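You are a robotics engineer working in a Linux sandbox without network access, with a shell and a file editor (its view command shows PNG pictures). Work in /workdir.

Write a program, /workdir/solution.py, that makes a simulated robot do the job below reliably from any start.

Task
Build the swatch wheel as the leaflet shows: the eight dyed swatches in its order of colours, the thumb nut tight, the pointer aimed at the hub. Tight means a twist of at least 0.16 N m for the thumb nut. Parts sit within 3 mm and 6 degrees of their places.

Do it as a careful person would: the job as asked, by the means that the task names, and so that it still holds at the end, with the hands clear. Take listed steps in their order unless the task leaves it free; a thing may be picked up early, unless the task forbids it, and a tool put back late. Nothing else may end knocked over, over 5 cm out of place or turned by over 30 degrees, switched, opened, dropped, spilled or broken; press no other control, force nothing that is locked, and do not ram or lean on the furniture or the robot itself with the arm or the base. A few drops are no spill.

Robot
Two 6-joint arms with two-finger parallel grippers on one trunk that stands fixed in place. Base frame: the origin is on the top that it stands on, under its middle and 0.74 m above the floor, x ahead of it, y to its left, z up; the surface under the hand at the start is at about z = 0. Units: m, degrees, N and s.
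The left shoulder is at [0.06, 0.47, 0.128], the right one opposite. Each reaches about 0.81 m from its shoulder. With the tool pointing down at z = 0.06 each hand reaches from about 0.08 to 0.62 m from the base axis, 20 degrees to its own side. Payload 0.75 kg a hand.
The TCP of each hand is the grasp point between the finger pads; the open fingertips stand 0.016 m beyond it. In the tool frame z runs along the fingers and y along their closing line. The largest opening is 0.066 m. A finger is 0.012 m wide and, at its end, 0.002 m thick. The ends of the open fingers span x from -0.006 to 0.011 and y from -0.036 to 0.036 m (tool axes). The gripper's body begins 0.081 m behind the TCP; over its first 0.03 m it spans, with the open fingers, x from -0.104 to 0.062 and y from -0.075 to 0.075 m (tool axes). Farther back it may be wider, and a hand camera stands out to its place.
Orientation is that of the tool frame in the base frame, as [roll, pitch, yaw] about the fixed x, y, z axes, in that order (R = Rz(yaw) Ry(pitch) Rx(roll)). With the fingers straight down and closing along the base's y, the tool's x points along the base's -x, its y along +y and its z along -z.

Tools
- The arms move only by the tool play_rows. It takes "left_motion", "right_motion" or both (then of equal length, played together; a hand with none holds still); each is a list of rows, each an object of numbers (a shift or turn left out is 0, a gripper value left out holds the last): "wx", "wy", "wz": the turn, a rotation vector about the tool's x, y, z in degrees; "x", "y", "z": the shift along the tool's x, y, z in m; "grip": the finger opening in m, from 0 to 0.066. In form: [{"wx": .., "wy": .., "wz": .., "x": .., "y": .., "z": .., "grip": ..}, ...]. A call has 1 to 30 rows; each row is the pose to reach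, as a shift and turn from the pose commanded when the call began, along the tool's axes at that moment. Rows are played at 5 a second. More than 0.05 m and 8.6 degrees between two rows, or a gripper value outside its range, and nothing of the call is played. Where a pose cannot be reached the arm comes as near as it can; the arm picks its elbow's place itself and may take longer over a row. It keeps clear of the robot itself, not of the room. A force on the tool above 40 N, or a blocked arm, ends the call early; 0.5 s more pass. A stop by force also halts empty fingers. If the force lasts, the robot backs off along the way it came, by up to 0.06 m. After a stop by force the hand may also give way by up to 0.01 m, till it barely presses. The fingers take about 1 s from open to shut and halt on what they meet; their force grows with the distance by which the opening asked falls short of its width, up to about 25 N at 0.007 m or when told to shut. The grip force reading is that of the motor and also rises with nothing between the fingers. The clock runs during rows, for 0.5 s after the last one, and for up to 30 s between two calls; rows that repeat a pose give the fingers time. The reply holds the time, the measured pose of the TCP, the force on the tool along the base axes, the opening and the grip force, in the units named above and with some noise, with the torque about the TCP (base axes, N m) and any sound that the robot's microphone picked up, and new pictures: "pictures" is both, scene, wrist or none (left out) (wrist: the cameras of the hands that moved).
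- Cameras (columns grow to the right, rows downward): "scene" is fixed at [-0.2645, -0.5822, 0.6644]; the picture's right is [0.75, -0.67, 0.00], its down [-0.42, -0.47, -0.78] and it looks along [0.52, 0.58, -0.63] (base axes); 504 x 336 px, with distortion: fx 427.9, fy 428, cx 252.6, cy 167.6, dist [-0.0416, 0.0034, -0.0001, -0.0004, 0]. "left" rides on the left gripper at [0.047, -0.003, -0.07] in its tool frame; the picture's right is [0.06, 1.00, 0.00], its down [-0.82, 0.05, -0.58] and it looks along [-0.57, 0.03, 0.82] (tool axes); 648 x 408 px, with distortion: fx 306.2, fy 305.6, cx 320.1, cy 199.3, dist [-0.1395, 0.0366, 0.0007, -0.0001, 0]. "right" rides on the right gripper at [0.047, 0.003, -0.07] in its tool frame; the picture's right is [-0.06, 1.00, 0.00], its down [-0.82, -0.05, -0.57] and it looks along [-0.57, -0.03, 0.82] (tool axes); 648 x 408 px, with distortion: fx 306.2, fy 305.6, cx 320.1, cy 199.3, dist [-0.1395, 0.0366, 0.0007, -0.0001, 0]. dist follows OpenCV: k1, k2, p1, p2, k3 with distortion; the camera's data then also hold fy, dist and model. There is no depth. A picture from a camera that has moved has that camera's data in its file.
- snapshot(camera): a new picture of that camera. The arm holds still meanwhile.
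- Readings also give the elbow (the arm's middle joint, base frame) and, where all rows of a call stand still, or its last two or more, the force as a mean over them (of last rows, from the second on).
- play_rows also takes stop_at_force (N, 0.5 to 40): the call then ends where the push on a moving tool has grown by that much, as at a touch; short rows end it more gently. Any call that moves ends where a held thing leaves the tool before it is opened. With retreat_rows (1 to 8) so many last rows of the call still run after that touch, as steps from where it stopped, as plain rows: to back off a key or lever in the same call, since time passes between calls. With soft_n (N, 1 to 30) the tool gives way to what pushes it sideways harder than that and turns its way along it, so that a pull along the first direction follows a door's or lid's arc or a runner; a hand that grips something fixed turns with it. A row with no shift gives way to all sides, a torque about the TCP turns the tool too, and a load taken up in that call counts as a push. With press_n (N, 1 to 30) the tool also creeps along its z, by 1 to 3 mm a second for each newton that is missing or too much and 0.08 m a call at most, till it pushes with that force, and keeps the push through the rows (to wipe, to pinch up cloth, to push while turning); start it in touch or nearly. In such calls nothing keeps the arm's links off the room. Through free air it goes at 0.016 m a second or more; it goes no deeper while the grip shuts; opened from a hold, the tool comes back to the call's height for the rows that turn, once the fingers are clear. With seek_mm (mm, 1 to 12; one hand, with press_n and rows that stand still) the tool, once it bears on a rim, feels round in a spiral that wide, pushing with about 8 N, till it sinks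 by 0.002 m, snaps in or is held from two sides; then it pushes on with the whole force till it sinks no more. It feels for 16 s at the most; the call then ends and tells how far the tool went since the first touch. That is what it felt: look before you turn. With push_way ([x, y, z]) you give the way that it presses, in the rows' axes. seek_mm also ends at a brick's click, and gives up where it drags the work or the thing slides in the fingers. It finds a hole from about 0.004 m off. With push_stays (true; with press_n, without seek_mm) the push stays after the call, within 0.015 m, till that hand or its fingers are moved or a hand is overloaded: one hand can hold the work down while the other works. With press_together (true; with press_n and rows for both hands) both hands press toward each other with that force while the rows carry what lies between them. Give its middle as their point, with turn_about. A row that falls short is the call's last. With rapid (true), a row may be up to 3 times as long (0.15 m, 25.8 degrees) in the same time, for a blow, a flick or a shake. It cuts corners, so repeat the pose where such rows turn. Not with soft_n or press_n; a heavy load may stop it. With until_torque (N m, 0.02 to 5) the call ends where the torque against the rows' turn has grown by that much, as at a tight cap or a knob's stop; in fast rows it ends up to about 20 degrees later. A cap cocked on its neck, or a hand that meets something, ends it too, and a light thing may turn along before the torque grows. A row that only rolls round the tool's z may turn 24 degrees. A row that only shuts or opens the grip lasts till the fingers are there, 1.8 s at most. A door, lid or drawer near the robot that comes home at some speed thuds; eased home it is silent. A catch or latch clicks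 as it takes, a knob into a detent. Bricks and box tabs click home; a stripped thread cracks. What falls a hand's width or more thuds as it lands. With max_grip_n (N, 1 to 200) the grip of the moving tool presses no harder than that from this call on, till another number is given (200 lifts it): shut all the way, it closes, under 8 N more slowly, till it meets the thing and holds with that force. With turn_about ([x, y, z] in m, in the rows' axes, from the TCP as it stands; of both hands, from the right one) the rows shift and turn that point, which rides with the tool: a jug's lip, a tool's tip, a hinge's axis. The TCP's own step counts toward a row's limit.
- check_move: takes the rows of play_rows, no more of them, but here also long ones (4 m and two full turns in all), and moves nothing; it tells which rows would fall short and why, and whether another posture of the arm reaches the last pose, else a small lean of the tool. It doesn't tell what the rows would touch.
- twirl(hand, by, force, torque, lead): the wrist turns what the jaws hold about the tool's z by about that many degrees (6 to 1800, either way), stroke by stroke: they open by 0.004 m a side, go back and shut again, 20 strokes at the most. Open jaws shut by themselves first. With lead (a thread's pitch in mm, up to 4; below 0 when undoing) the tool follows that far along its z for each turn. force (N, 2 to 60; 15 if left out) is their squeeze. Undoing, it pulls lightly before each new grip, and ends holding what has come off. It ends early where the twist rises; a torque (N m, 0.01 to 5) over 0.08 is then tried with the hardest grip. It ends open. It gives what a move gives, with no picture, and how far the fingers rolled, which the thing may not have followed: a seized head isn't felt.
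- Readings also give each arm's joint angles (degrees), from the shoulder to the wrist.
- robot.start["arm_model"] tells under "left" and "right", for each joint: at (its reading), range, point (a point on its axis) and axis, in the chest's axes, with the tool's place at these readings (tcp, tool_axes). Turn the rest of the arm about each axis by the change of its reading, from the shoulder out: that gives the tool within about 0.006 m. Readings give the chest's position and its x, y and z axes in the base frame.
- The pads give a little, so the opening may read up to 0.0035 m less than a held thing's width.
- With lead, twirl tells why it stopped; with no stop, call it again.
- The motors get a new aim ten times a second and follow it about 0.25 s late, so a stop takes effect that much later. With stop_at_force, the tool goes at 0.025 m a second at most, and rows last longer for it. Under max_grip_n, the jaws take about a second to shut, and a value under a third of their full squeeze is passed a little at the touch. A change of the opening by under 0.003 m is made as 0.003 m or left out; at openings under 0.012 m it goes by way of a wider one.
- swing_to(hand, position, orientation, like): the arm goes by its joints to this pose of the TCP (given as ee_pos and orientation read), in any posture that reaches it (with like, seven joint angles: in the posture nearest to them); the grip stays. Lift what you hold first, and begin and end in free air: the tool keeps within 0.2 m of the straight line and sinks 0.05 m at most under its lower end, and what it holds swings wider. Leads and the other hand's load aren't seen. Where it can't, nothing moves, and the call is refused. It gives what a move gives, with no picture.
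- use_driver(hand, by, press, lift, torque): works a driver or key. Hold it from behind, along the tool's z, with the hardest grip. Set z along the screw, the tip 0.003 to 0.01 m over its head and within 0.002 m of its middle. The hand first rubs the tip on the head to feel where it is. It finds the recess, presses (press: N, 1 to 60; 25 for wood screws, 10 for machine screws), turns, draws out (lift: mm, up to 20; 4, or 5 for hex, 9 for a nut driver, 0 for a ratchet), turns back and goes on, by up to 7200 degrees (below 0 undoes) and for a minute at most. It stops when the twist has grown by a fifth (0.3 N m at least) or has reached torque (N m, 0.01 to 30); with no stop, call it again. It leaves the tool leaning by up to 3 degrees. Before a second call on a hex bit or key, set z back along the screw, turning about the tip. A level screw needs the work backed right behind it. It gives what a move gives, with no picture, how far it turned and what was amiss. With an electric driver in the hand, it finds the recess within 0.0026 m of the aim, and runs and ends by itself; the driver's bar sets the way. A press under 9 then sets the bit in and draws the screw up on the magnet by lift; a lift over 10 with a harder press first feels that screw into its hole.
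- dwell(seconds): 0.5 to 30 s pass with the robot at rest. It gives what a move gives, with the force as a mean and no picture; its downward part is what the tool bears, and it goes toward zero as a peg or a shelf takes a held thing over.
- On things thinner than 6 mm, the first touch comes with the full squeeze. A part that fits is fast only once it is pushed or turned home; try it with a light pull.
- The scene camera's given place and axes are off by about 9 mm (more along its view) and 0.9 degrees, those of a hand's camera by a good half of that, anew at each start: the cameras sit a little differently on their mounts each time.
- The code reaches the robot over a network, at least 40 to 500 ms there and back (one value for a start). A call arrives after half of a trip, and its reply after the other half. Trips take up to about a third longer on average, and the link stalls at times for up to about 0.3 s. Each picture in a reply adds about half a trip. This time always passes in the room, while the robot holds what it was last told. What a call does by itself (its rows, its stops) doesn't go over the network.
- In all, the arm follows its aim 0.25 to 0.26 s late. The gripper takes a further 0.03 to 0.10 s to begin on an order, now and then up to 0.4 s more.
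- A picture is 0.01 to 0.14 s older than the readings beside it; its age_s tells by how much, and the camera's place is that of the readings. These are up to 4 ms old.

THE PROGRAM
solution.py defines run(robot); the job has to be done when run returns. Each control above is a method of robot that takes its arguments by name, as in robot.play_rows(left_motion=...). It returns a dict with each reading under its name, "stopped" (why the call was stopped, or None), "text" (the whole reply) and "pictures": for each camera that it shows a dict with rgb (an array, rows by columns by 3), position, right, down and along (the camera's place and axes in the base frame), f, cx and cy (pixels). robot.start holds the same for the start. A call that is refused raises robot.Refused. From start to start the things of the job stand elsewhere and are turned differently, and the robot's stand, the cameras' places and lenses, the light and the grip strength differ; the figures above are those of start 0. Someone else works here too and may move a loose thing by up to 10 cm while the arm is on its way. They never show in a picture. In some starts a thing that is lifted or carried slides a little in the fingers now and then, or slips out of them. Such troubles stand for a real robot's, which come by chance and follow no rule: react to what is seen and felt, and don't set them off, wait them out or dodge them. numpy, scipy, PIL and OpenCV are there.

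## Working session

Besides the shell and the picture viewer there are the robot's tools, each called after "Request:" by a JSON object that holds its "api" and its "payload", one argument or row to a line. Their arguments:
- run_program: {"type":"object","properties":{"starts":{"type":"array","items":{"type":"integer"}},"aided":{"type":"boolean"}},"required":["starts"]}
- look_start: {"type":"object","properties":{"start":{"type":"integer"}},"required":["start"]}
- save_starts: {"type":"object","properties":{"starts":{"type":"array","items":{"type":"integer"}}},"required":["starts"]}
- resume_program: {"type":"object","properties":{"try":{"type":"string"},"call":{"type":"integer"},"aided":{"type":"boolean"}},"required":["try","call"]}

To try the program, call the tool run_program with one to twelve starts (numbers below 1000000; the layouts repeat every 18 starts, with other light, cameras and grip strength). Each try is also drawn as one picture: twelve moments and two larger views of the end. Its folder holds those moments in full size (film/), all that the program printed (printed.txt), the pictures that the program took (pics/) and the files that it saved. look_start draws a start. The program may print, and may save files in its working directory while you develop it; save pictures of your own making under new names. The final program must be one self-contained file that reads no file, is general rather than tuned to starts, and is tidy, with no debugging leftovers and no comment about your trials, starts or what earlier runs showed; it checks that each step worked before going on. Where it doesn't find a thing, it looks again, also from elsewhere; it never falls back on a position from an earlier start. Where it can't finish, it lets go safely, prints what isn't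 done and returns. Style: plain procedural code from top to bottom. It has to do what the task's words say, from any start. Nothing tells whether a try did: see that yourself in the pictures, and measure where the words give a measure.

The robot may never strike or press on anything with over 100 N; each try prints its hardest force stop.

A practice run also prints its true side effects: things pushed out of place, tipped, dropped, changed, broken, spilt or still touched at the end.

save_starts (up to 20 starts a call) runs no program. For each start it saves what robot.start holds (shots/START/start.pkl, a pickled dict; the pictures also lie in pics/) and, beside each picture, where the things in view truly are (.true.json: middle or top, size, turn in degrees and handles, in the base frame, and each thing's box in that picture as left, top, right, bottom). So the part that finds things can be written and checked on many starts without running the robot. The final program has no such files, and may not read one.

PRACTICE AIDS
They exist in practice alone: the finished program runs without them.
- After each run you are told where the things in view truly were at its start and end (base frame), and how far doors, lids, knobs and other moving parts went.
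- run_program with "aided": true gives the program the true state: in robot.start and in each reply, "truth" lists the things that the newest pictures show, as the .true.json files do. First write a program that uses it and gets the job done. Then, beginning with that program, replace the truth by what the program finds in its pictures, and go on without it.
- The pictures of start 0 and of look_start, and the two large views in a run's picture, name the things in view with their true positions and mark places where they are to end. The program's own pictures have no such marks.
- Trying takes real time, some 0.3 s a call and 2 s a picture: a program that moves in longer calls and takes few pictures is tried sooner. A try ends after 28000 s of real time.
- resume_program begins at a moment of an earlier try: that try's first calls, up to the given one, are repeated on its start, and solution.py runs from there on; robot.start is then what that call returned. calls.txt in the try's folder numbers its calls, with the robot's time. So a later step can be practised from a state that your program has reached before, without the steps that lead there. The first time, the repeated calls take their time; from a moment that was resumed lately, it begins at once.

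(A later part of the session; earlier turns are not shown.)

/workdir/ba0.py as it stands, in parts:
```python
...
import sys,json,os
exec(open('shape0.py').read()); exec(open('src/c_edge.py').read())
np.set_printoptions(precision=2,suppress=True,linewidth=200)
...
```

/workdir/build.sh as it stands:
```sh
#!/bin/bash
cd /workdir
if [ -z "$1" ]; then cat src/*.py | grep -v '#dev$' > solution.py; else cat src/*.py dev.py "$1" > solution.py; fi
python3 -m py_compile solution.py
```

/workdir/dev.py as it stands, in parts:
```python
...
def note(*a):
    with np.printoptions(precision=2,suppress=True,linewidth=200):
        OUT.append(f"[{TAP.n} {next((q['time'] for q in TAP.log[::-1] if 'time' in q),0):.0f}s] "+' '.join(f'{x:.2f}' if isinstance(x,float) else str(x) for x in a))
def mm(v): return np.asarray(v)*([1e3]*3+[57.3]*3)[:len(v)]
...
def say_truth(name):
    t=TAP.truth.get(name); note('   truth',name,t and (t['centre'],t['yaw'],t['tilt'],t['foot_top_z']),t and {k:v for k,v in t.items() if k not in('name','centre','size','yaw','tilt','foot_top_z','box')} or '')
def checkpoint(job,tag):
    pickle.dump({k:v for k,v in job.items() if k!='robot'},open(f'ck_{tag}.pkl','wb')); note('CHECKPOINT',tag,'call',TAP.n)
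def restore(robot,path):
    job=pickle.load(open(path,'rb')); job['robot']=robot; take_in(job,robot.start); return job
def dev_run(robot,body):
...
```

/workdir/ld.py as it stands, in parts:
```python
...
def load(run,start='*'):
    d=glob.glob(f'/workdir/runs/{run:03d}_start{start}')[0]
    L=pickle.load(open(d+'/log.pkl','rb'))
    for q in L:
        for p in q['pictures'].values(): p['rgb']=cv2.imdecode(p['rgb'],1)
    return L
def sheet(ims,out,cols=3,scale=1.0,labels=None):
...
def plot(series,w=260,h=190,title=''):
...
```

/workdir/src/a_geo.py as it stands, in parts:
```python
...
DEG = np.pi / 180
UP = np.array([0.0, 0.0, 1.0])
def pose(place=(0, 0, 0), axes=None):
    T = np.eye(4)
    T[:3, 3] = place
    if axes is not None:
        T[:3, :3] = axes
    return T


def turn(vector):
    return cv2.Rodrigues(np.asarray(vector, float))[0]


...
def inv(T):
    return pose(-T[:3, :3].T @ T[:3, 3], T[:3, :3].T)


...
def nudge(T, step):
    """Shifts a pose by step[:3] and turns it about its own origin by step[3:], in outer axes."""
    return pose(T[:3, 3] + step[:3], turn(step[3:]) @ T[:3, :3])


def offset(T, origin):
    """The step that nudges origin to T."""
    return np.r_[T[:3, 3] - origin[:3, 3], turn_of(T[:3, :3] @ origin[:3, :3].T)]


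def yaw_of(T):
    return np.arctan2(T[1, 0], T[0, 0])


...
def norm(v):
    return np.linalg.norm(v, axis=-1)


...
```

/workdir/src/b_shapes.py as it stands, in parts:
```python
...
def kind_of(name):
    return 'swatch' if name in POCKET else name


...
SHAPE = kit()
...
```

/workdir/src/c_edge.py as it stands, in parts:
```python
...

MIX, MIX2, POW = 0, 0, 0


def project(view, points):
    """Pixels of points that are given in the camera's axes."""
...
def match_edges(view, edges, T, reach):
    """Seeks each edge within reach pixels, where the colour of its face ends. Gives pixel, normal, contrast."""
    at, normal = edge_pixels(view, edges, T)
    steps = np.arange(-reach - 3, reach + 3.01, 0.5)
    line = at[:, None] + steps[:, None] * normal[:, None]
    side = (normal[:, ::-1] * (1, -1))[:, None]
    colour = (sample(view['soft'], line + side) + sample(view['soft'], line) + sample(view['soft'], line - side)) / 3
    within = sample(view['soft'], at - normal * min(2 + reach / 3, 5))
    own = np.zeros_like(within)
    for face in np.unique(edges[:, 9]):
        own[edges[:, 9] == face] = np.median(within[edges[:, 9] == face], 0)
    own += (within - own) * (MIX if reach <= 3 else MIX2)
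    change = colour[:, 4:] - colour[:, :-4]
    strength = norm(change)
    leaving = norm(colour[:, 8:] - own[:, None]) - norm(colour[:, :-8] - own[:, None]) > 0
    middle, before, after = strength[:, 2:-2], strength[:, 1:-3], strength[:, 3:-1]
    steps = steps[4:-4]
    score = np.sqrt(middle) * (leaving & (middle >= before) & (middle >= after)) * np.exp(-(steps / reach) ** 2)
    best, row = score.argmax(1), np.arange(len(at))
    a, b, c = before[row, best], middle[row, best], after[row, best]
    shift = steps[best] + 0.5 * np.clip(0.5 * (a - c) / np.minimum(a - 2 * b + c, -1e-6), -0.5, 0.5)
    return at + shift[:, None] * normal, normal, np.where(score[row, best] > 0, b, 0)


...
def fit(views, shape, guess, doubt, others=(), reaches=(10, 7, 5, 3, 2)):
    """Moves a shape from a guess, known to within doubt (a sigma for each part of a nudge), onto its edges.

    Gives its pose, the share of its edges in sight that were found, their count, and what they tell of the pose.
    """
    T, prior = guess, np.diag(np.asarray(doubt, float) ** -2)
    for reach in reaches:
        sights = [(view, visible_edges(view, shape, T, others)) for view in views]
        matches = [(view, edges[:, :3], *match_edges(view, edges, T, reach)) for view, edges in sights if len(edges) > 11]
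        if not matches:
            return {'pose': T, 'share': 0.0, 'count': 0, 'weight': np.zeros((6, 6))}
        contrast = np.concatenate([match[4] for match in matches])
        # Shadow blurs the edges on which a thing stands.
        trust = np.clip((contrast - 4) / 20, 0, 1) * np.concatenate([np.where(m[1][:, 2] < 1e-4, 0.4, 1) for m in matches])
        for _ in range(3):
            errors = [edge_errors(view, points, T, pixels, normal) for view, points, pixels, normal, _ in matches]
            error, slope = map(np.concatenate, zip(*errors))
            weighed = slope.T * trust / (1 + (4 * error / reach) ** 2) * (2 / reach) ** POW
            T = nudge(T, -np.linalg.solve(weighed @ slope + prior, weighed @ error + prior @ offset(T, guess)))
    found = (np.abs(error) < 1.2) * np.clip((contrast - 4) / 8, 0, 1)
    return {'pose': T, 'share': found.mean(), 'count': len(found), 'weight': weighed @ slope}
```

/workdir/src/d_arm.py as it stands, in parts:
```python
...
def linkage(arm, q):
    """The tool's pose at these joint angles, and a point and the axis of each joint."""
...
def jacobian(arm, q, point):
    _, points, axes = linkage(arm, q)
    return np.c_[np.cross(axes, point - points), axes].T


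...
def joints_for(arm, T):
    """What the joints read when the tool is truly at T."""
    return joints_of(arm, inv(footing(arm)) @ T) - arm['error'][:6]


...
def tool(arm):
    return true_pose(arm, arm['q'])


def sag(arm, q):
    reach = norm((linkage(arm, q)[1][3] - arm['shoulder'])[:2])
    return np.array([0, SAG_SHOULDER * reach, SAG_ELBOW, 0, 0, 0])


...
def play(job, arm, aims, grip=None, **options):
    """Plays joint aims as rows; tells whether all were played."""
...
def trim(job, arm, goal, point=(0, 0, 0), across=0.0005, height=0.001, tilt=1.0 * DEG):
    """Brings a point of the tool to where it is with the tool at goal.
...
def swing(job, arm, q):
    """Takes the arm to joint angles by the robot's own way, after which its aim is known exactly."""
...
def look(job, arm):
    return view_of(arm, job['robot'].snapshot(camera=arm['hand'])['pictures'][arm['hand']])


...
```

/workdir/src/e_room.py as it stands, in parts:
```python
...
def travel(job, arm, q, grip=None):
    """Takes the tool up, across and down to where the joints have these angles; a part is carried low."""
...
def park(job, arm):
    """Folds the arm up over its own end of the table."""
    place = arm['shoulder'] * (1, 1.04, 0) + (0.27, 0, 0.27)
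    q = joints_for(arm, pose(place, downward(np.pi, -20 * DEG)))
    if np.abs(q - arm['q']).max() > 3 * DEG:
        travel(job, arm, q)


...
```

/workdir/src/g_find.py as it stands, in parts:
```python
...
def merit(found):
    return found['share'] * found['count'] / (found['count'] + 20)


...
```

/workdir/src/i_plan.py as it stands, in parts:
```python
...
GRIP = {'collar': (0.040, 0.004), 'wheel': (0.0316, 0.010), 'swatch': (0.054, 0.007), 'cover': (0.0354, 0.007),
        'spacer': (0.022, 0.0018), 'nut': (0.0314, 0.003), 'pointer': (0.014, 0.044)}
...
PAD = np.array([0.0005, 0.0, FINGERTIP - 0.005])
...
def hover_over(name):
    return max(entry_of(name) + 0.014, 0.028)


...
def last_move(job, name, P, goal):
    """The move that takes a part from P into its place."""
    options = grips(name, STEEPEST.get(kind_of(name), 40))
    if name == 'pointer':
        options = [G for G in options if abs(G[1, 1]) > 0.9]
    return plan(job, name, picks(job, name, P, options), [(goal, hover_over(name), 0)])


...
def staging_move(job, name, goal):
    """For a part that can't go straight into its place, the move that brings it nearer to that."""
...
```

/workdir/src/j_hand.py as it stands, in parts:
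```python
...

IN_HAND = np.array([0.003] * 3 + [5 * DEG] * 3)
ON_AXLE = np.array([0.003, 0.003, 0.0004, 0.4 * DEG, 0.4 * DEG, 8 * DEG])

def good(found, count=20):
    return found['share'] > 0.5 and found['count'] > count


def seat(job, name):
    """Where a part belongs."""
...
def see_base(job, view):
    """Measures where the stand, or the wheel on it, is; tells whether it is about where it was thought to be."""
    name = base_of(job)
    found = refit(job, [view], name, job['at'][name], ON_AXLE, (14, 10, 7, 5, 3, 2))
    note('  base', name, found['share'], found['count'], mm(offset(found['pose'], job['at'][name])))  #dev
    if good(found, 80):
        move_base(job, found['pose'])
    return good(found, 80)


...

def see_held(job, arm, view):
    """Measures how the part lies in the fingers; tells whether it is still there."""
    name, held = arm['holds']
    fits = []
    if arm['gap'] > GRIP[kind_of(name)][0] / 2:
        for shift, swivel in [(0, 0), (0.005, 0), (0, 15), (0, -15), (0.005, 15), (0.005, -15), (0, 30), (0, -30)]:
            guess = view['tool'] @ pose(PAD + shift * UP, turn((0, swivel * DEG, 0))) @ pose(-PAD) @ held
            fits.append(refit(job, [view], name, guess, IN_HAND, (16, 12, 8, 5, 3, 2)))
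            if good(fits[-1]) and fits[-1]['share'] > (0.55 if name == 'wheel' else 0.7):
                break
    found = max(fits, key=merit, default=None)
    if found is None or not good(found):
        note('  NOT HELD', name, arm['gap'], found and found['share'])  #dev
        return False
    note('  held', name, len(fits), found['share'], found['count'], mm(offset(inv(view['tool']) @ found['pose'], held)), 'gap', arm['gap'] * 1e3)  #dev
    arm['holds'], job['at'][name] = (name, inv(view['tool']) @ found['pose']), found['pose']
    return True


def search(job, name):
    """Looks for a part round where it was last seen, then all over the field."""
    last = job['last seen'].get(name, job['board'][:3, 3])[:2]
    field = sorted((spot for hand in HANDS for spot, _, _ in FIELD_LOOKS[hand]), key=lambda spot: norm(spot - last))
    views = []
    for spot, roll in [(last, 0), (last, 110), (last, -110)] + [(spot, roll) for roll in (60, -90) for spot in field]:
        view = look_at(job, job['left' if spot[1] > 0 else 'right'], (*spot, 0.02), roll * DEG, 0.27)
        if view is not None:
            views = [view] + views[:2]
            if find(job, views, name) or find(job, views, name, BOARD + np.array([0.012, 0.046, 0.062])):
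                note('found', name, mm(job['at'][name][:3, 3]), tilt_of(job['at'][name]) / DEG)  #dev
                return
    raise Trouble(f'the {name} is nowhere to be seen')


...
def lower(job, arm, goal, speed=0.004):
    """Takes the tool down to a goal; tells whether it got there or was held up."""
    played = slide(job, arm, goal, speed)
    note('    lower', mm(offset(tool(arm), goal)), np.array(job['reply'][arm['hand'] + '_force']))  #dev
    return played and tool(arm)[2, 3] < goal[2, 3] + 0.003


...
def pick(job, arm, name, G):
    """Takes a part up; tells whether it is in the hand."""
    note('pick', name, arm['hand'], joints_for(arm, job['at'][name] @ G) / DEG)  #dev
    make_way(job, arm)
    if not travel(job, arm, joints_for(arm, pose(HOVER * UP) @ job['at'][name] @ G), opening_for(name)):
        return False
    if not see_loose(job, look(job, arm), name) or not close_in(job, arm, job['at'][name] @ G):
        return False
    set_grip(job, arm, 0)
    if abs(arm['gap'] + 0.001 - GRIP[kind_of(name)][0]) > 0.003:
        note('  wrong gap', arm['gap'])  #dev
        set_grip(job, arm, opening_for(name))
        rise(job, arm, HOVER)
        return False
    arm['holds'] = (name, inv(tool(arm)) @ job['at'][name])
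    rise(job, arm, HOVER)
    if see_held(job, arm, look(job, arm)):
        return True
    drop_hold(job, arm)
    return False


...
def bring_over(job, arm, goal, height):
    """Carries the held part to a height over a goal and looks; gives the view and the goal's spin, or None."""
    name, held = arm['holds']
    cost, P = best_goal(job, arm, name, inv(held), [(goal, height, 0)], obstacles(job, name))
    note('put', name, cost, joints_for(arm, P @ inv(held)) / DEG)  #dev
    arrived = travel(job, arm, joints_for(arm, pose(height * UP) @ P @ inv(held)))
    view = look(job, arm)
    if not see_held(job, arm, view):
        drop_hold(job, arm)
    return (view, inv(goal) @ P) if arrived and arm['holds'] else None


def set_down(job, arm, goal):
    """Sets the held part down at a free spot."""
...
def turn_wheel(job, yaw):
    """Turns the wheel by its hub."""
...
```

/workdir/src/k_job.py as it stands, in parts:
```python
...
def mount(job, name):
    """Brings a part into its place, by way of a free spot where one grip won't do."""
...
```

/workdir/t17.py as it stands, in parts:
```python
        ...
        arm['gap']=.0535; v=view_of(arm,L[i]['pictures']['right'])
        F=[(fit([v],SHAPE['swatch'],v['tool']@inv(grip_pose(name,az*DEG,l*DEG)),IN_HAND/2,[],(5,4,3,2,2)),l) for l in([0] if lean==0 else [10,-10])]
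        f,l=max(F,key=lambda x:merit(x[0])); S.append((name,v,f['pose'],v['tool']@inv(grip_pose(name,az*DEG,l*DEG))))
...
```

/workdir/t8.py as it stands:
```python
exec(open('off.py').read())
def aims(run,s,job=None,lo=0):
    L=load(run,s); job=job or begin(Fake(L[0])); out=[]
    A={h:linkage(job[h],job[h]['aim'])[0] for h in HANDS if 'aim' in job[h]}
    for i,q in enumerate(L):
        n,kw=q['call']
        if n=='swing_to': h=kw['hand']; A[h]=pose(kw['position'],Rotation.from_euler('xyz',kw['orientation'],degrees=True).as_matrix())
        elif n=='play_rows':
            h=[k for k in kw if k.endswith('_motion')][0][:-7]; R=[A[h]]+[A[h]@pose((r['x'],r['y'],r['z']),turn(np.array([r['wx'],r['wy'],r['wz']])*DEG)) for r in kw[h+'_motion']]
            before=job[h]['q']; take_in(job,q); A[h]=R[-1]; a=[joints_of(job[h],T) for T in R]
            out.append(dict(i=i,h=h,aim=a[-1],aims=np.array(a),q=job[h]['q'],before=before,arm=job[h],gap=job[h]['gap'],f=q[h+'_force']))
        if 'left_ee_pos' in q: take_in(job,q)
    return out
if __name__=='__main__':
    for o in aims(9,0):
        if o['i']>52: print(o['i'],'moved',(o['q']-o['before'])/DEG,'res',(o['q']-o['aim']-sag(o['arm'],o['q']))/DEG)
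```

```bash
cd /workdir && cat > t20.py <<'E'
exec(open('t8.py').read().split("if __name__")[0])
job=pickle.load(open('runs/009_start0/ck_wheel.pkl','rb')); L=load(10,0); R=[]
for o in aims(10,0,job):
    if o['h']=='right' and o['i']<195:
        q=o['q']; r=L[o['i']]; J=jacobian(o['arm'],q,linkage(o['arm'],q)[0][:3,3]); tau=J.T@np.r_[r['right_force'],r['right_ft_torque']]
        R.append((o['i'],(q-o['aim']-sag(o['arm'],q))/DEG,tau,q/DEG))
        if 70<o['i']<88 or 135<o['i']<148: print(o['i'],R[-1][1],tau)
res=np.array([r[1] for r in R]); tau=np.array([r[2] for r in R]); q=np.array([r[3] for r in R]); far=q[:,2]<60
sheet([plot([(res[~far,j],tau[~far,j]),(res[far,j],tau[far,j])],400,300,f'q{j+1}') for j in range(6)],'tmp/pv.png',3)
print(L[76]['text']); print(L[76]['call'])
E
python3 t20.py
```

```text
71 [-0.02  0.34  0.79  0.03 -0.25  0.49] [ 0.16  1.35  0.85  0.1  -0.17  0.02]
73 [-0.15 -0.01 -0.14  0.02 -0.03 -0.04] [ 0.22 -1.32 -1.89  0.07 -1.27  0.03]
75 [-0.02 -0.73  0.44 -0.23 -0.31  0.58] [-0.28 -0.13  0.53 -0.07  0.66  0.05]
76 [-0.32  0.07  1.02  0.07 -0.82  0.09] [-0.52 -1.22 -2.73 -0.21 -2.11 -0.02]
77 [-0.03  0.69  0.33 -0.15 -0.26 -0.04] [-0.56  0.64 -0.96 -0.26 -1.33 -0.04]
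78 [ 0.    0.81  0.05 -0.25 -0.26  0.  ] [ 0.11 -0.22 -2.13 -0.01 -2.07 -0.  ]
79 [-0.36  0.84  0.13  0.18 -0.38 -0.  ] [ 0.09  1.03 -0.6   0.06 -1.14  0.01]
80 [-0.34  0.64  0.06  0.1  -0.07 -0.1 ] [-0.2   1.09 -0.25 -0.1  -0.85 -0.01]
81 [ 0.04  0.65  0.39 -0.02 -0.38  0.06] [-0.19 -0.91 -2.95 -0.09 -2.48 -0.01]
82 [-0.02  0.51  0.38  0.09 -0.19 -0.03] [ 0.34  0.43 -0.4   0.05 -0.66 -0.03]
83 [ 0.02 -0.6   0.52  0.1   0.09 -0.01] [-0.3   1.05  2.66  0.    2.19  0.08]
84 [-0.01 -0.61  0.27 -0.07 -0.06  0.02] [-0.22 -0.97 -1.17 -0.11 -0.67 -0.01]
85 [ 0.02 -0.92  0.72 -0.05 -0.67 -0.01] [-0.01 -2.61 -2.49 -0.08 -1.13 -0.07]
86 [-0.02 -0.86  0.54  0.12 -0.8  -0.09] [ 0.24 -0.48 -1.37 -0.01 -1.11 -0.04]
87 [-0.   -0.32  1.68  0.1  -0.73  0.06] [-0.08  1.63  1.77 -0.03  0.96  0.06]
136 [ 0.09 -0.4   0.15  0.08 -0.43  0.22] [ 0.12 -1.34 -1.6  -0.07 -1.03 -0.  ]
138 [-0.02 -0.98  0.61  0.05 -0.57  0.45] [-0.34 -0.    0.38 -0.08  0.43  0.02]
139 [ 0.01  0.03  0.32 -0.04 -0.33 -0.07] [ 0.18 -1.03 -1.99 -0.11 -1.59 -0.04]
140 [-0.03  0.47  0.7   0.03 -0.66  0.03] [ 0.33 -0.9  -2.86 -0.04 -2.68 -0.06]
141 [-0.01  0.35  0.66 -0.14 -0.55  0.02] [ 0.29 -1.25 -3.16 -0.14 -2.74  0.03]
142 [ 0.04  0.56  0.34 -0.02 -0.17  0.07] [ 0.19 -0.79 -2.84 -0.1  -2.62  0.01]
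143 [-0.   -1.49  2.74 -0.06 -1.63  0.09] [-0.62  1.17  1.88 -0.08  1.33 -0.03]
144 [ 0.03 -1.24  1.6   0.07 -0.96  0.4 ] [ 0.24 -0.26 -0.04  0.09  0.15  0.06]
145 [ 0.02 -0.82 -0.28 -0.14 -0.14 -0.1 ] [-0.67 -0.93  1.11 -0.27  1.7  -0.06]
146 [-0.01 -0.76 -0.42 -0.04 -0.07 -0.14] [-0.08  0.43  0.83 -0.03  0.62 -0.04]
147 [-0.   -0.53 -0.02  0.1   0.21  0.3 ] [-0.05  0.11  0.98  0.03  1.2   0.05]
time: 428.4
left_ee_pos: [0.3293, 0.4875, 0.2723]
left_orientation: [-178.7, 20.1, -178.8]
left_force: [0.1, -0.4, -0.3]
left_ft_torque: [-0.03, -0.01, 0.03]
left_finger_gap: 0.0395
left_grip_force: 0.1
left_joint angles: [-5.8, -29.4, 0.0, 111.5, 2.9, 78.0, -4.9]
left_elbow: [-0.035, 0.4599, 0.419]
right_ee_pos: [0.3827, 0.0221, 0.0776]
right_orientation: [-179.6, 9.8, -134.4]
right_force: [6.8, 8.7, 1.3]
right_ft_torque: [-0.07, 0.07, 0.02]
right_finger_gap: 0.0536
right_grip_force: 24.6
right_joint angles: [57.5, 45.7, 0.0, 48.2, -2.4, 76.6, 12.3]
right_elbow: [0.1979, -0.2541, 0.2951]
right joints allow a turn about the tool's z of: [160.0, -180.0]
chest position: [0.0001, 0.0002, 0.1279]
chest axes: [[1.0, 0.0, 0.0], [0.0, 1.0, 0.0], [0.0, 0.0, 1.0]]
('play_rows', {'right_motion': [{'x': 0.00041186565769812944, 'y': 0.0005682167966332141, 'z': -0.004170426910614249, 'wx': 0.26311589907119104, 'wy': -0.8581742194590908, 'wz': 0.243962299532096}, {'x': 0.0011468761269434191, 'y': 0.0007692875422822265, 'z': -0.0007921913824518942, 'wx': 0.3475314380177935, 'wy': -0.8947913837037571, 'wz': 0.1347619492861755}, {'x': 0.0018821043608618915, 'y': 0.0009708846850163821, 'z': 0.0025861374769722487, 'wx': 0.43186247018414886, 'wy': -0.931412087200289, 'wz': 0.025844290247783844}, {'x': 0.003798002201530981, 'y': 0.0010796177594117884, 'z': 0.010786594612472597, 'wx': 0.6140374692716474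, 'wy': -0.4984711671405319, 'wz': -0.1007464699306882}, {'x': 0.003798002201530981, 'y': 0.0010796177594117884, 'z': 0.010786594612472597, 'wx': 0.6140374692716474, 'wy': -0.4984711671405319, 'wz': -0.1007464699306882}]})
```

View /workdir/tmp/pv.png

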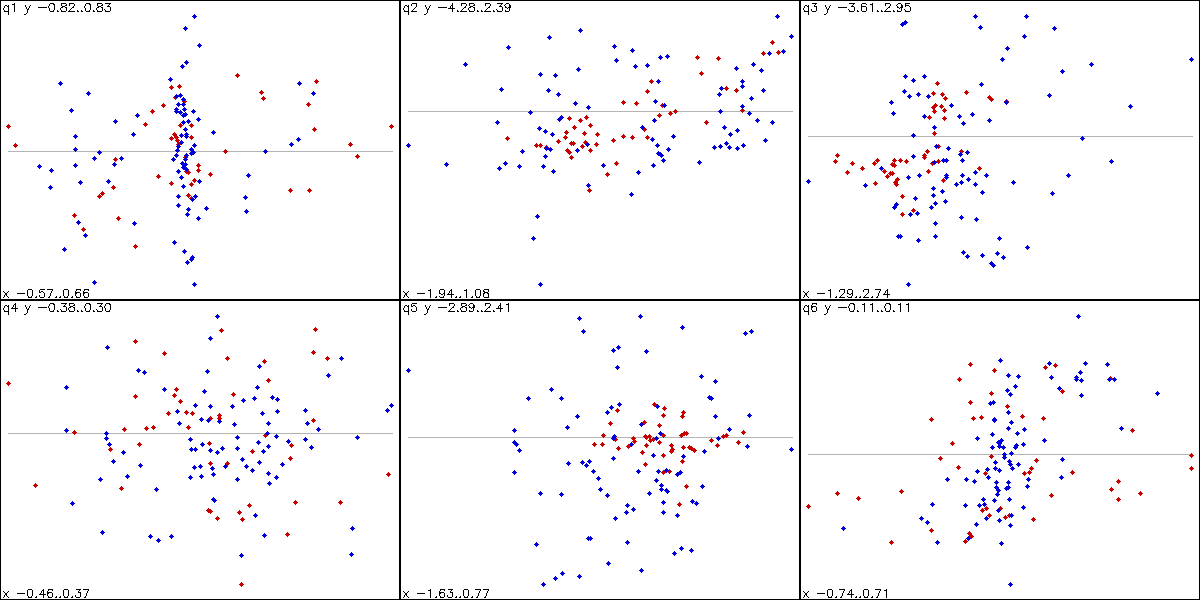

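```bash
cd /workdir && cat > x4.py <<'E'
def body(robot):
    job=restore(robot,'/workdir/runs/009_start0/ck_wheel.pkl'); arm=job['right']; park(job,job['left'])
    q0=np.array([60,33,45,0,90,0])*DEG
    travel(job,arm,q0); note(tool(arm)[:3,3])
    def say(t): note(t,'res',((arm['q']-arm['aim']-sag(arm,arm['q']))/DEG)[[1,2,4]],'q',(arm['q']/DEG)[[1,2,4]],job['reply']['right_joint angles'],job['reply']['right_force'])
    say('start')
    S=np.array([0,-.5,1,0,-.5,0])*DEG; Z=np.array([0,0,1,0,-1,0])*DEG
    for d,a,n in [(S,3,1),(S,3,4),(S,-3,1),(S,-3,4),(S,-6,4),(S,6,4),(Z,4,4),(Z,-7,4),(Z,3,1),(Z,-7,4),(Z,4,4),(Z,3,4)]:
        a0=arm['aim']; play(job,arm,[a0+d*a*(i+1)/n for i in range(n)]+[a0+d*a]); say(f"{'S' if d is S else 'Z'}{a} n{n}")
        play(job,arm,[arm['aim']]*8); say('   hold')
    swing(job,arm,arm['aim']+sag(arm,arm['aim'])+0.5*DEG); say('swing')
def run(robot): dev_run(robot,body)
E
./build.sh x4.py
```

```text
(no output)
```

Request:
{"api": "resume_program", "payload": {
  "try": "009_start0",
  "call": 135,
  "aided": true
}}

```text
start 0: the program ran to its end; ended at 346 s after 27 calls; force stops 0; side effects: none; picture: runs/011_start0/film.png
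truly, at the start (base frame, m): wheel stand middle [0.335, 0.038, 0.057], turned -90.0 degrees; bearing collar middle [0.256, 0.263, 0.019], turned 47.0 degrees; ribbed wheel middle [0.356, 0.432, 0.021], turned -107.0 degrees; red swatch middle [0.347, -0.213, 0.018], turned 167.0 degrees; orange swatch middle [0.206, -0.095, 0.016], turned -160.0 degrees; yellow swatch middle [0.45, -0.22, 0.018], turned -15.0 degrees; green swatch middle [0.205, -0.322, 0.016], turned -25.0 degrees; teal swatch middle [0.355, -0.125, 0.018], turned 175.0 degrees; blue swatch middle [0.487, -0.111, 0.018], turned 7.0 degrees; purple swatch middle [0.26, -0.22, 0.018], turned 165.0 degrees; pink swatch middle [0.383, -0.326, 0.018], turned 26.0 degrees; hub cover middle [0.353, 0.227, 0.018], turned -76.0 degrees; hub spacer middle [0.479, -0.031, 0.014], turned -114.0 degrees; pointer post middle [0.489, -0.34, 0.043], turned -38.0 degrees; thumb nut middle [0.454, 0.04, 0.018], turned 5.0 degrees; swatch board middle [0.365, 0.06, 0.005], turned -90.0 degrees
truly, at the end (base frame, m): wheel stand middle [0.335, 0.038, 0.057], turned -90.0 degrees; ribbed wheel middle [0.335, 0.07, 0.057], turned 135.0 degrees; red swatch middle [0.347, -0.213, 0.018], turned 167.0 degrees; orange swatch middle [0.206, -0.095, 0.016], turned -160.0 degrees; yellow swatch middle [0.45, -0.22, 0.018], turned -15.0 degrees; green swatch middle [0.205, -0.322, 0.016], turned -25.0 degrees; teal swatch middle [0.355, -0.125, 0.018], turned 175.0 degrees; blue swatch middle [0.487, -0.111, 0.018], turned 7.0 degrees; purple swatch middle [0.26, -0.22, 0.018], turned 165.0 degrees; pink swatch middle [0.383, -0.326, 0.018], turned 26.0 degrees; hub cover middle [0.353, 0.227, 0.018], turned -76.0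 degrees; hub spacer middle [0.479, -0.031, 0.014], turned -114.0 degrees; pointer post middle [0.489, -0.34, 0.043], turned -38.0 degrees; thumb nut middle [0.454, 0.04, 0.018], turned 5.0 degrees; swatch board middle [0.365, 0.06, 0.005], turned -90.0 degrees; swatch leaflet middle [0.639, 0.13, 0.133], turned -90.0 degrees
```

```bash
cd /workdir && cat runs/011_start0/notes.txt
```

```text
[2 296s] [0.33 0.01 0.22]
[2 296s] start res [-0.49 -0.08  0.57] q [32.51 44.92 90.57] [59.8, 32.7, 0.0, 44.7, 0.1, 90.6, -0.3] [-5.0, -8.5, -5.0]
[3 297s] S3 n1 res [ 0.95 -1.27  0.82] q [32.45 46.73 89.32] [59.8, 32.6, 0.0, 46.5, 0.1, 89.4, -0.3] [5.5, 9.1, 3.5]
[4 299s]    hold res [ 0.9  -1.19  0.8 ] q [32.39 46.81 89.3 ] [59.8, 32.6, 0.0, 46.6, 0.1, 89.4, -0.2] [5.1, 7.9, 3.3]
[5 301s] S3 n4 res [ 1.15 -0.92  0.48] q [31.14 50.08 87.48] [59.8, 31.4, 0.0, 49.8, 0.1, 87.6, -0.2] [6.0, 10.1, 2.9]
[6 303s]    hold res [ 1.1  -0.88  0.48] q [31.09 50.12 87.48] [59.8, 31.3, 0.0, 49.9, 0.1, 87.6, -0.2] [5.0, 8.7, 2.6]
[7 305s] S-3 n1 res [-0.22 -0.13  0.36] q [31.26 47.87 88.86] [59.8, 31.4, 0.0, 47.7, 0.1, 88.9, -0.1] [-4.9, -8.8, -3.0]
[8 307s]    hold res [-0.24 -0.12  0.27] q [31.25 47.88 88.77] [59.8, 31.5, 0.0, 47.6, 0.1, 88.9, -0.1] [-4.1, -8.7, -3.4]
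[9 309s] S-3 n4 res [-0.3  -0.09  0.39] q [32.7  44.91 90.39] [59.8, 32.9, 0.0, 44.7, 0.1, 90.4, -0.1] [-5.3, -9.6, -3.2]
[10 311s]    hold res [-0.37  0.01  0.27] q [32.63 45.01 90.27] [59.8, 32.9, 0.0, 44.6, 0.1, 90.5, -0.1] [-5.4, -8.0, -3.2]
[11 313s] S-6 n4 res [-0.85  0.93 -0.2 ] q [35.16 39.93 92.8 ] [59.8, 35.5, 0.0, 39.5, 0.1, 93.0, -0.1] [-5.4, -9.5, -4.9]
[12 316s]    hold res [-0.73  0.68 -0.07] q [35.28 39.68 92.93] [59.9, 35.5, 0.0, 39.4, 0.1, 93.1, -0.1] [-4.2, -8.0, -4.8]
[13 317s] S6 n4 res [ 0.93 -0.51  0.26] q [33.94 44.49 90.26] [59.9, 34.2, 0.0, 44.1, 0.1, 90.4, -0.1] [5.1, 11.0, 2.8]
[14 320s]    hold res [ 0.88 -0.46  0.27] q [33.89 44.54 90.27] [59.9, 34.1, 0.0, 44.2, 0.1, 90.4, -0.1] [5.5, 9.3, 2.9]
[15 322s] Z4 n4 res [ 0.73 -0.37  0.23] q [33.74 48.63 86.23] [59.9, 34.0, 0.0, 48.3, 0.1, 86.4, -0.1] [5.7, 10.4, 3.9]
[16 324s]    hold res [ 0.73 -0.24  0.19] q [33.75 48.76 86.19] [59.9, 33.9, 0.0, 48.6, 0.1, 86.2, -0.1] [5.1, 8.3, 2.4]
[17 326s] Z-7 n4 res [ 0.87  0.69 -0.06] q [33.87 42.69 92.94] [59.9, 34.0, 0.0, 42.6, 0.1, 92.9, -0.1] [0.5, 0.2, -3.0]
[18 328s]    hold res [0.83 0.54 0.03] q [33.83 42.54 93.03] [59.9, 33.9, 0.0, 42.5, 0.1, 93.0, -0.1] [0.7, 0.7, -3.6]
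[19 329s] Z3 n1 res [0.51 0.04 0.24] q [33.52 45.04 90.24] [59.9, 33.7, 0.0, 44.8, 0.1, 90.3, -0.1] [6.2, 10.4, 3.9]
[20 332s]    hold res [0.45 0.11 0.24] q [33.46 45.11 90.24] [59.9, 33.6, 0.0, 44.9, 0.1, 90.3, -0.1] [5.3, 9.7, 3.2]
[21 334s] Z-7 n4 res [ 0.44  1.31 -0.44] q [33.43 39.31 96.56] [59.9, 33.7, 0.0, 39.0, 0.1, 96.7, -0.1] [-0.5, 0.2, -3.8]
[22 336s]    hold res [ 0.38  1.24 -0.4 ] q [33.37 39.24 96.6 ] [59.9, 33.6, 0.0, 38.9, 0.1, 96.7, -0.1] [-0.1, 0.9, -3.8]
[23 338s] Z4 n4 res [ 0.29 -0.6   0.32] q [33.28 41.4  93.32] [59.9, 33.5, 0.0, 41.1, 0.1, 93.4, -0.1] [4.3, 5.6, 4.2]
[24 340s]    hold res [ 0.25 -0.49  0.25] q [33.24 41.51 93.25] [59.9, 33.5, 0.0, 41.2, 0.1, 93.4, -0.1] [2.1, 3.4, 2.3]
[25 342s] Z3 n4 res [ 0.23 -0.26  0.23] q [33.23 44.74 90.23] [59.9, 33.4, 0.0, 44.5, 0.1, 90.3, -0.1] [3.7, 6.2, 3.3]
[26 344s]    hold res [ 0.19 -0.15  0.16] q [33.19 44.85 90.16] [59.9, 33.4, 0.0, 44.6, 0.1, 90.2, -0.1] [4.5, 6.5, 3.2]
[27 346s] swing res [-0.35 -0.02 -0.42] q [33.14 45.48 90.08] [60.2, 33.4, 0.0, 45.2, 0.2, 90.2, 0.4] [2.2, 2.4, 3.2]
[27 346s] real 39.34 cpu 0.11
```

```bash
cd /workdir && python3 - <<'E'
import re
p='src/c_edge.py'; s=open(p).read()
s=s.replace("MIX, MIX2, POW = 0, 0, 0\n\n\n","")
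s=s.replace("(MIX if reach <= 3 else MIX2)","min(2 / reach, 0.7)").replace("(2 / reach) ** POW","(2 / reach) ** 2")
open(p,'w').write(s)
E
head -5 src/c_edge.py; cat t6.py; (OMP_NUM_THREADS=1 python3 t6.py 0 > tmp/o0.txt 2>&1 &) ; OMP_NUM_THREADS=1 python3 t6.py 1 > tmp/o1.txt 2>&1; sleep 20; cat tmp/o0.txt tmp/o1.txt
```

```text
# ---------------------------------------------------------------- fitting shapes to pictures

def project(view, points):
    """Pixels of points that are given in the camera's axes."""
    k1, k2, p1, p2, k3 = view['dist']
exec(open('off.py').read())
for run,s in SURV[int(sys.argv[1])::2]:
    job,V,T=replay(run,s); t=time.time(); ok=[]
    for h in HANDS:
        W=[v for v in V if v['hand']==h]; job[h]['finger views']=W[1:3]; find_mount(job[h],W[:3])
        for v in W: aim_view(job[h],v)
        for v in [W[0]]+W[3:3+len(STAND_LOOKS[h])]: ok.append(int(sight_stand(job,v)))
    t1=time.time(); calibrate(job,[v for v in V if v['gap']>.06]); print(s,ok,f'{t1-t:.0f}s {time.time()-t1:.0f}s',compare(job,T),flush=True)
0 [1, 1, 1, 1, 1, 1, 1] 10s 22s rms [0.22 0.2  0.5 ] missing [] 
3 [1, 1, 1, 1, 1, 1, 1] 9s 27s rms [0.22 0.21 0.47] missing [] 
6 [1, 1, 1, 1, 1, 1, 1] 9s 22s rms [0.24 0.3  0.47] missing [] 
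10 [1, 1, 1, 1, 1, 1, 1] 9s 23s rms [0.31 0.31 0.44] missing [] 
14 [1, 1, 1, 1, 1, 1, 1] 10s 22s rms [0.19 0.19 0.45] missing [] 
1 [1, 1, 1, 1, 1, 1, 1] 10s 23s rms [0.2  0.18 0.46] missing [] 
4 [1, 1, 1, 1, 1, 1, 1] 9s 22s rms [0.26 0.32 0.51] missing [] 
7 [1, 1, 1, 1, 1, 1, 1] 9s 26s rms [0.23 0.34 0.42] missing [] 
11 [1, 1, 1, 1, 1, 1, 1] 9s 23s rms [0.19 0.3  0.44] missing [] 
15 [1, 1, 1, 1, 1, 1, 1] 10s 22s rms [0.17 0.28 0.52] missing [] 
```

```bash
cd /workdir && python3 - <<'E'
p='src/j_hand.py'; s=open(p).read()
a=s.index("def see_held"); b=s.index("def search")
s=s[:a]+'''def see_held(job, arm, view):
    """Measures how the part lies in the fingers; tells whether it is still there."""
    name, held = arm['holds']
    back = inv(view['tool'])
    near = dict(view, camera=back @ view['camera'], blinds=[(shape, back @ T, grow) for shape, T, grow in view['blinds']])
    best, score = None, 0
    for x, z, swivel in SLIPS * (arm['gap'] > GRIP[kind_of(name)][0] / 2):
        guess = pose(PAD + (x, 0, z), turn((0, swivel * DEG, 0))) @ pose(-PAD) @ held
        found = fit([near], SHAPE[kind_of(name)], guess, IN_HAND, (), (8, 6, 4, 3, 2))
        slip = offset(found['pose'], held)
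        rating = merit(found) - 6 * norm(slip[:3]) - 0.2 * norm(slip[3:])
        if good(found) and rating > score:
            best, score = found, rating
        if score > 0.7:
            break
    if best is None:
        note('  NOT HELD', name, arm['gap'])  #dev
        return False
    note('  held', name, score, best['share'], best['count'], mm(offset(best['pose'], held)), 'gap', arm['gap'] * 1e3)  #dev
    arm['holds'], job['at'][name] = (name, best['pose']), view['tool'] @ best['pose']
    return True


'''+s[b:]
s=s.replace("IN_HAND = np.array([0.003] * 3 + [5 * DEG] * 3)\n","""# A part between the pads can only slide along them and swivel about their closing line.
IN_HAND = np.array([0.004, 0.0005, 0.004, 0.7 * DEG, 10 * DEG, 1 * DEG])
SLIPS = [(x, z, swivel) for swivel in (0, 12, -12, 25, -25) for x, z in ((0, 0), (0, 0.004), (0.003, 0), (-0.003, 0), (0, 0.008))]
""")
s=s.replace("    arm['holds'] = (name, inv(tool(arm)) @ job['at'][name])\n","    arm['holds'] = (name, nudge(inv(G), offset(inv(tool(arm)) @ job['at'][name], inv(G)) * (1, 0, 1, 0, 1, 0)))\n")
open(p,'w').write(s)
E
cat > t21.py <<'E'
import sys; sys.argv.append('x'); exec(open('t17.py').read().replace('IN_HAND/2','NEAR/2'))
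note=lambda *a:print(*a)
for n,v,T,G in S:
    t=time.time(); arm['holds']=(n,inv(v['tool'])@G); see_held(job,arm,v); print('      ',round(time.time()-t,1),'s')
E
OMP_NUM_THREADS=1 python3 t21.py | paste - - | cut -c1-200
```

```text
  held green 0.6851822934316961 0.9465871 59 [ 1.6   0.41 -1.56 -0.32 -2.3   0.16] gap 53.5	       0.2 s
  held green 0.6884460562620275 0.9491525 59 [ 1.73  0.46 -1.86 -0.16 -1.29  0.54] gap 53.5	       0.2 s
  held yellow 0.7261500107566354 0.9259259 81 [ 1.67 -0.07  0.16  0.03  1.82  0.03] gap 53.5	       0.0 s
  held yellow 0.6937919162797105 0.8839795 83 [ 1.82 -0.11  0.14 -0.    2.17  0.2 ] gap 53.5	       0.2 s
  held orange 0.6515497006097613 0.8191339 82 [ 0.24  0.01 -0.56 -0.23  0.92 -0.16] gap 53.5	       0.2 s
  held orange 0.6959412716993154 0.8763109 79 [ 0.08  0.01 -0.44 -0.02  0.13  0.13] gap 53.5	       0.2 s
  held red 0.5759268959456656 0.7308512 83 [ 1.46 -0.24  0.33  0.35  1.01  0.32] gap 53.5	       0.2 s
  held red 0.6197460951293098 0.78560585 82 [ 1.46 -0.27  0.56  0.22  0.57  0.26] gap 53.5	       0.2 s
  held pink 0.6421881772471713 0.7989996 84 [ 0.11 -0.05 -0.23  0.41  0.19 -0.04] gap 53.5	       0.2 s
  held pink 0.7182265993605487 0.89251584 85 [-0.03 -0.1  -0.22  0.42  0.61  0.32] gap 53.5	       0.0 s
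  held purple 0.7149223594692632 0.9058341 79 [-0.52  0.16 -1.05 -0.02  0.18 -0.15] gap 53.5	       0.0 s
  held purple 0.6587372359415903 0.83728695 78 [-0.67  0.2  -0.92  0.15 -0.13 -0.08] gap 53.5	       0.2 s
  held blue 0.6165350070880831 0.7845702 79 [ 0.58  0.05 -0.93  0.5   0.63  0.28] gap 53.5	       0.2 s
  held blue 0.7229674796921504 0.9207574 78 [ 0.53  0.   -1.    0.67  0.54  0.17] gap 53.5	       0.0 s
  held teal 0.7043037550134849 0.8977923 77 [ 0.15  0.3  -0.9  -0.32  0.68 -0.1 ] gap 53.5	       0.0 s
  held teal 0.6943949956126497 0.88028836 78 [ 0.06  0.15 -0.76  0.23  0.39 -0.01] gap 53.5	       0.2 s
```

```bash
cd /workdir && python3 - <<'E'
p='src/j_hand.py'; s=open(p).read()
s=s.replace("""    arrived = travel(job, arm, joints_for(arm, pose(height * UP) @ P @ inv(held)))
""","""    if cost == np.inf:
        return None
    arrived = travel(job, arm, joints_for(arm, pose(height * UP) @ P @ inv(held)))
""")
s=s.replace("good(found, 80)","good(found, 50)")
open(p,'w').write(s)
E
cat > x5.py <<'E'
def body(robot):
    job=restore(robot,'/workdir/runs/010_start0/ck_blue.pkl')
    mount(job,'teal')
    turn_wheel(job,yaw_of(job['at']['stand'])); checkpoint(job,'turned')
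    for name in ('cover','spacer'): mount(job,name)
    name='nut'
    for i in range(4):
        direct = last_move(job, name, job['at'][name], seat(job, name))
        _, arm, G, goal = direct or staging_move(job, name, seat(job, name))
        if not pick(job, arm, name, G): continue
        if direct: break
        set_down(job, arm, goal)
    over = bring_over(job, arm, seat(job, name), hover_over(name)); see_base(job, over[0]); held = arm['holds'][1]
    goal = seat(job, name) @ over[1] @ inv(held)
    lower(job, arm, pose(0.012 * UP) @ goal); trim(job, arm, pose(0.011 * UP) @ goal, held[:3, 3]); look(job,arm); say_truth('nut')
    checkpoint(job,'overnut')
def run(robot): dev_run(robot,body)
E
./build.sh x5.py
```

```text
(no output)
```

Request:
{"api": "resume_program", "payload": {
  "try": "010_start0",
  "call": 306,
  "aided": true
}}

```text
start 0: the program ran to its end; ended at 802 s after 95 calls; force stops 0; side effects: sw spacer is still touched; picture: runs/012_start0/film.png
truly, at the start (base frame, m): wheel stand middle [0.335, 0.038, 0.057], turned -90.0 degrees; bearing collar middle [0.256, 0.263, 0.019], turned 47.0 degrees; ribbed wheel middle [0.356, 0.432, 0.021], turned -107.0 degrees; red swatch middle [0.347, -0.213, 0.018], turned 167.0 degrees; orange swatch middle [0.206, -0.095, 0.016], turned -160.0 degrees; yellow swatch middle [0.45, -0.22, 0.018], turned -15.0 degrees; green swatch middle [0.205, -0.322, 0.016], turned -25.0 degrees; teal swatch middle [0.355, -0.125, 0.018], turned 175.0 degrees; blue swatch middle [0.487, -0.111, 0.018], turned 7.0 degrees; purple swatch middle [0.26, -0.22, 0.018], turned 165.0 degrees; pink swatch middle [0.383, -0.326, 0.018], turned 26.0 degrees; hub cover middle [0.353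, 0.227, 0.018], turned -76.0 degrees; hub spacer middle [0.479, -0.031, 0.014], turned -114.0 degrees; pointer post middle [0.489, -0.34, 0.043], turned -38.0 degrees; thumb nut middle [0.454, 0.04, 0.018], turned 5.0 degrees; swatch board middle [0.365, 0.06, 0.005], turned -90.0 degrees
truly, at the end (base frame, m): wheel stand middle [0.335, 0.038, 0.057], turned -90.0 degrees; ribbed wheel middle [0.335, 0.07, 0.057], turned 89.0 degrees; red swatch middle [0.334, 0.008, 0.06], turned -91.0 degrees; orange swatch middle [0.29, 0.026, 0.06], turned -137.0 degrees; yellow swatch middle [0.272, 0.071, 0.06], turned 179.0 degrees; green swatch middle [0.292, 0.115, 0.06], turned 134.0 degrees; teal swatch middle [0.336, 0.134, 0.06], turned 89.0 degrees; blue swatch middle [0.381, 0.115, 0.06], turned 44.0 degrees; purple swatch middle [0.399, 0.069, 0.06], turned 0.0 degrees; pink swatch middle [0.379, 0.025, 0.06], turned -47.0 degrees; hub cover middle [0.335, 0.07, 0.079], turned -49.0 degrees; hub spacer middle [0.334, 0.069, 0.121], turned -163.0 degrees; pointer post middle [0.489, -0.34, 0.043], turned -38.0 degrees; thumb nut middle [0.454, 0.04, 0.018], turned 5.0 degrees; swatch board middle [0.365, 0.06, 0.005], turned -90.0 degrees; swatch leaflet middle [0.639, 0.13, 0.133], turned -90.0 degrees
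EXC <run_path>.Trouble: stuck with it
```

```bash
cd /workdir && cat runs/012_start0/notes.txt | cut -c1-220
```

```text
[2 620s] turn wheel -133.34
[4 625s]   base wheel 0.81234455 172 [-0.95 -0.08 -0.43  0.17 -0.29 -0.19]
[5 628s]     lower [ 1.09 -2.18  1.7   0.   -0.09 -0.16] [ 1.3 -0.5  1.5]
[7 630s]     trim 2 [-0.35  0.03  1.52  0.54  0.24 -0.15]
[8 632s]     lower [-0.11 -1.44  1.72  0.07  0.04 -0.18] [-0.4 -0.9  1.9]
[10 634s]     trim 2 [ 0.38  0.81  0.05  0.68  0.07 -0.29]
[15 644s]   base wheel 0.86877495 166 [ 1.19  0.38 -0.08  0.05  0.09 -1.04]
[15 644s] pick teal right [ 49.56  27.04  89.9   -0.95  64.2  -34.32]
[18 655s]   loose teal 0.9886364 88 [-0.48  0.15  0.19 -0.26 -0.15 -0.21]
[19 657s]     lower [1.43 1.14 2.39 0.18 0.04 0.17] [1.  1.  2.1]
[20 658s]     trim 1 [-0.16 -0.41  1.95 -0.28  0.4   0.17]
[21 660s]     lower [-0.32 -0.83 -0.5   0.16  0.03 -0.08] [1.6 1.2 1.4]
[21 660s]     trim 0 [-0.33 -0.79 -0.    0.16  0.03 -0.08]
[24 664s]   held teal 0.72 0.907911 77 [-0.12  0.19  0.2  -0.16  0.02 -0.03] gap 53.60
[24 664s] put teal 1.54 [ 67.52  48.83  42.37  -1.06  89.69 -38.21]
[26 668s]   held teal 0.74 0.92419165 79 [ 0.13 -0.11 -0.07  0.3   0.13  0.11] gap 53.60
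[26 668s]   base wheel 0.7962669 75 [-0.41 -0.14  0.32 -0.08 -0.02  0.46]
[28 671s]     trim 2 [ 0.68 -0.37 -0.56  0.08 -0.96  0.07]
[29 672s]     lower [-2.6   0.09 -0.42  0.24 -0.08  0.21] [1.3 3.3 1.7]
[37 682s]     trim 8 [ 0.3   0.23  0.79  0.36 -0.47  0.12]
[38 684s]     lower [-0.78 -1.72 -1.47 -0.39 -0.06 -0.01] [ -4.  -10.1   0.3]
[41 688s]   base wheel 0.81648505 118 [-0.76 -0.88  0.08  0.02 -0.13  0.7 ]
[41 688s]   seated? teal 0.9714286 70 [-0.45 -0.29  0.09  0.59 -0.89 -1.04]
[41 688s]    truth teal ([0.274, 0.05, 0.06], -163.0, 0, [0.051, 0.069]) 
[41 688s] CHECKPOINT teal call 41
[42 695s] turn wheel -108.17
[44 700s]   base wheel 0.8510311 136 [-0.22  0.02 -0.58  0.03 -0.09  0.11]
[45 703s]     lower [-0.52 -0.53  0.75 -0.04 -0.01 -0.23] [ 1.5 -1.1  2.3]
[45 703s]     trim 0 [-0.51 -0.54  0.75 -0.04 -0.01 -0.23]
[46 705s]     lower [-0.21 -1.1   1.36  0.05  0.09 -0.06] [ 0.  -0.9  1.8]
[47 706s]     trim 1 [ 0.19 -0.64  0.58  0.25 -0.01 -0.16]
[52 715s]   base wheel 0.84936947 147 [ 1.56  0.7  -0.09  0.06  0.15 -0.99]
[52 715s] CHECKPOINT turned call 52
[52 715s] pick cover left [-39.33  14.56 109.98  -1.25  55.21  57.64]
[54 719s]   loose cover 0.8755631 153 [-0.41  0.6  -0.13  0.   -0.04 -3.69]
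[55 721s]     lower [-1.11 -1.18  2.16  0.02 -0.06  0.08] [ 0.1 -0.7  1.4]
[55 721s]     trim 0 [-1.1  -1.18  2.16  0.02 -0.06  0.08]
[56 723s]     lower [-0.76 -0.5   0.91  0.01 -0.05 -0.05] [ 0.  -0.2  1.3]
[57 725s]     trim 1 [ 0.8   0.33  0.43  0.15 -0.37 -0.25]
[60 728s]   held cover 0.61 0.7110398 134 [ 0.55 -0.14 -0.18  0.52  0.43  0.07] gap 34.80
[60 728s] put cover 0.29 [-55.22  27.6   75.98  -0.68  75.75  18.46]
[62 732s]   held cover 0.70 0.8120709 134 [ 0.14  0.06  0.11  0.14 -0.26 -0.  ] gap 34.80
[62 732s]   base wheel 0.767773 27 [-0.61  0.12  0.09  0.01  0.   -1.51]
[63 734s]     lower [-0.22 -1.42 -0.55 -0.05  0.11 -0.09] [-0.2 -0.8  0.4]
[71 744s]     trim 8 [-0.26 -0.77 -0.43  0.36  0.12 -0.09]
[72 746s]     lower [-0.32 -0.11 -0.23 -0.02  0.01 -0.02] [ 4.9 -6.2  1.9]
[73 748s]     lower [-0.81 -0.17 -0.12  0.24  0.2  -0.04] [-0.1 -0.8  2.7]
[74 749s]     lower [-0.61  0.06 -0.5   0.23  0.2  -0.07] [-0.5 -0.3  2.6]
[77 752s]   base wheel 0.00 0 [ 0.44 -0.83 -0.   -0.02  0.    1.99]
[77 752s]   seated? cover 0.8135263 126 [ -0.44  -0.37  -0.86  -0.1    0.03 104.85]
[77 752s]    truth cover ([0.335, 0.07, 0.079], -49.0, 0, [0.07, 0.088]) 
[77 752s] CHECKPOINT cover call 77
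[77 752s] pick spacer right [ 42.62  46.24  58.41  11.87  60.31 142.38]
[80 765s]   loose spacer 0.5416667 72 [ 0.51 -0.13  0.11 -0.04 -0.01  0.  ]
[81 767s]     lower [-0.33  1.92  2.    0.01 -0.2   0.42] [-0.5  1.2  2.4]
[83 769s]     trim 2 [ 0.54  0.15  1.3  -0.69 -0.11  0.21]
[84 771s]     lower [-0.44  0.75 -0.72 -0.11 -0.18  0.07] [2.5 1.4 1.8]
[84 771s]     trim 0 [-0.41  0.73 -0.23 -0.11 -0.18  0.07]
[87 775s]   held spacer 0.56 0.8 55 [-0.04 -0.    0.33  0.01 -7.43  0.01] gap 20.50
[87 775s] put spacer 4.24 [  68.72   38.15   60.06  -19.94   62.29 -133.85]
[91 795s]   held spacer 0.43 0.6720363 58 [ -0.44   0.    -2.79  -0.02 -14.2   -0.03] gap 20.50
[91 795s]   base wheel 0.5200695 47 [-0.14 -0.77  0.    0.01  0.01 -0.01]
[92 797s]     lower [ 2.41 -1.03  0.39  0.04  0.09 -0.37] [1.1 6.5 2.8]
[93 798s]     trim 1 [-0.05 -0.41  0.37 -0.04  0.7   0.12]
[94 800s]     lower [ 0.47  1.    8.98  0.64 -0.37  0.17] [0.1 2.3 9.8]
[95 802s] put spacer inf [ 76.32  66.92  11.24 -43.08 100.67 -95.54]
[95 802s] Traceback (most recent call last):
  File "solution.py", line 1538, in dev_run
    try: body(TAP)
         ~~~~^^^^^
  File "solution.py", line 1547, in body
    for name in ('cover','spacer'): mount(job,name)
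                                    ~~~~~^^^^^^^^^^
  File "solution.py", line 1498, in mount
    raise Trouble('stuck with it')
<run_path>.Trouble: stuck with it

[95 802s] real 216.84 cpu 4.41
```

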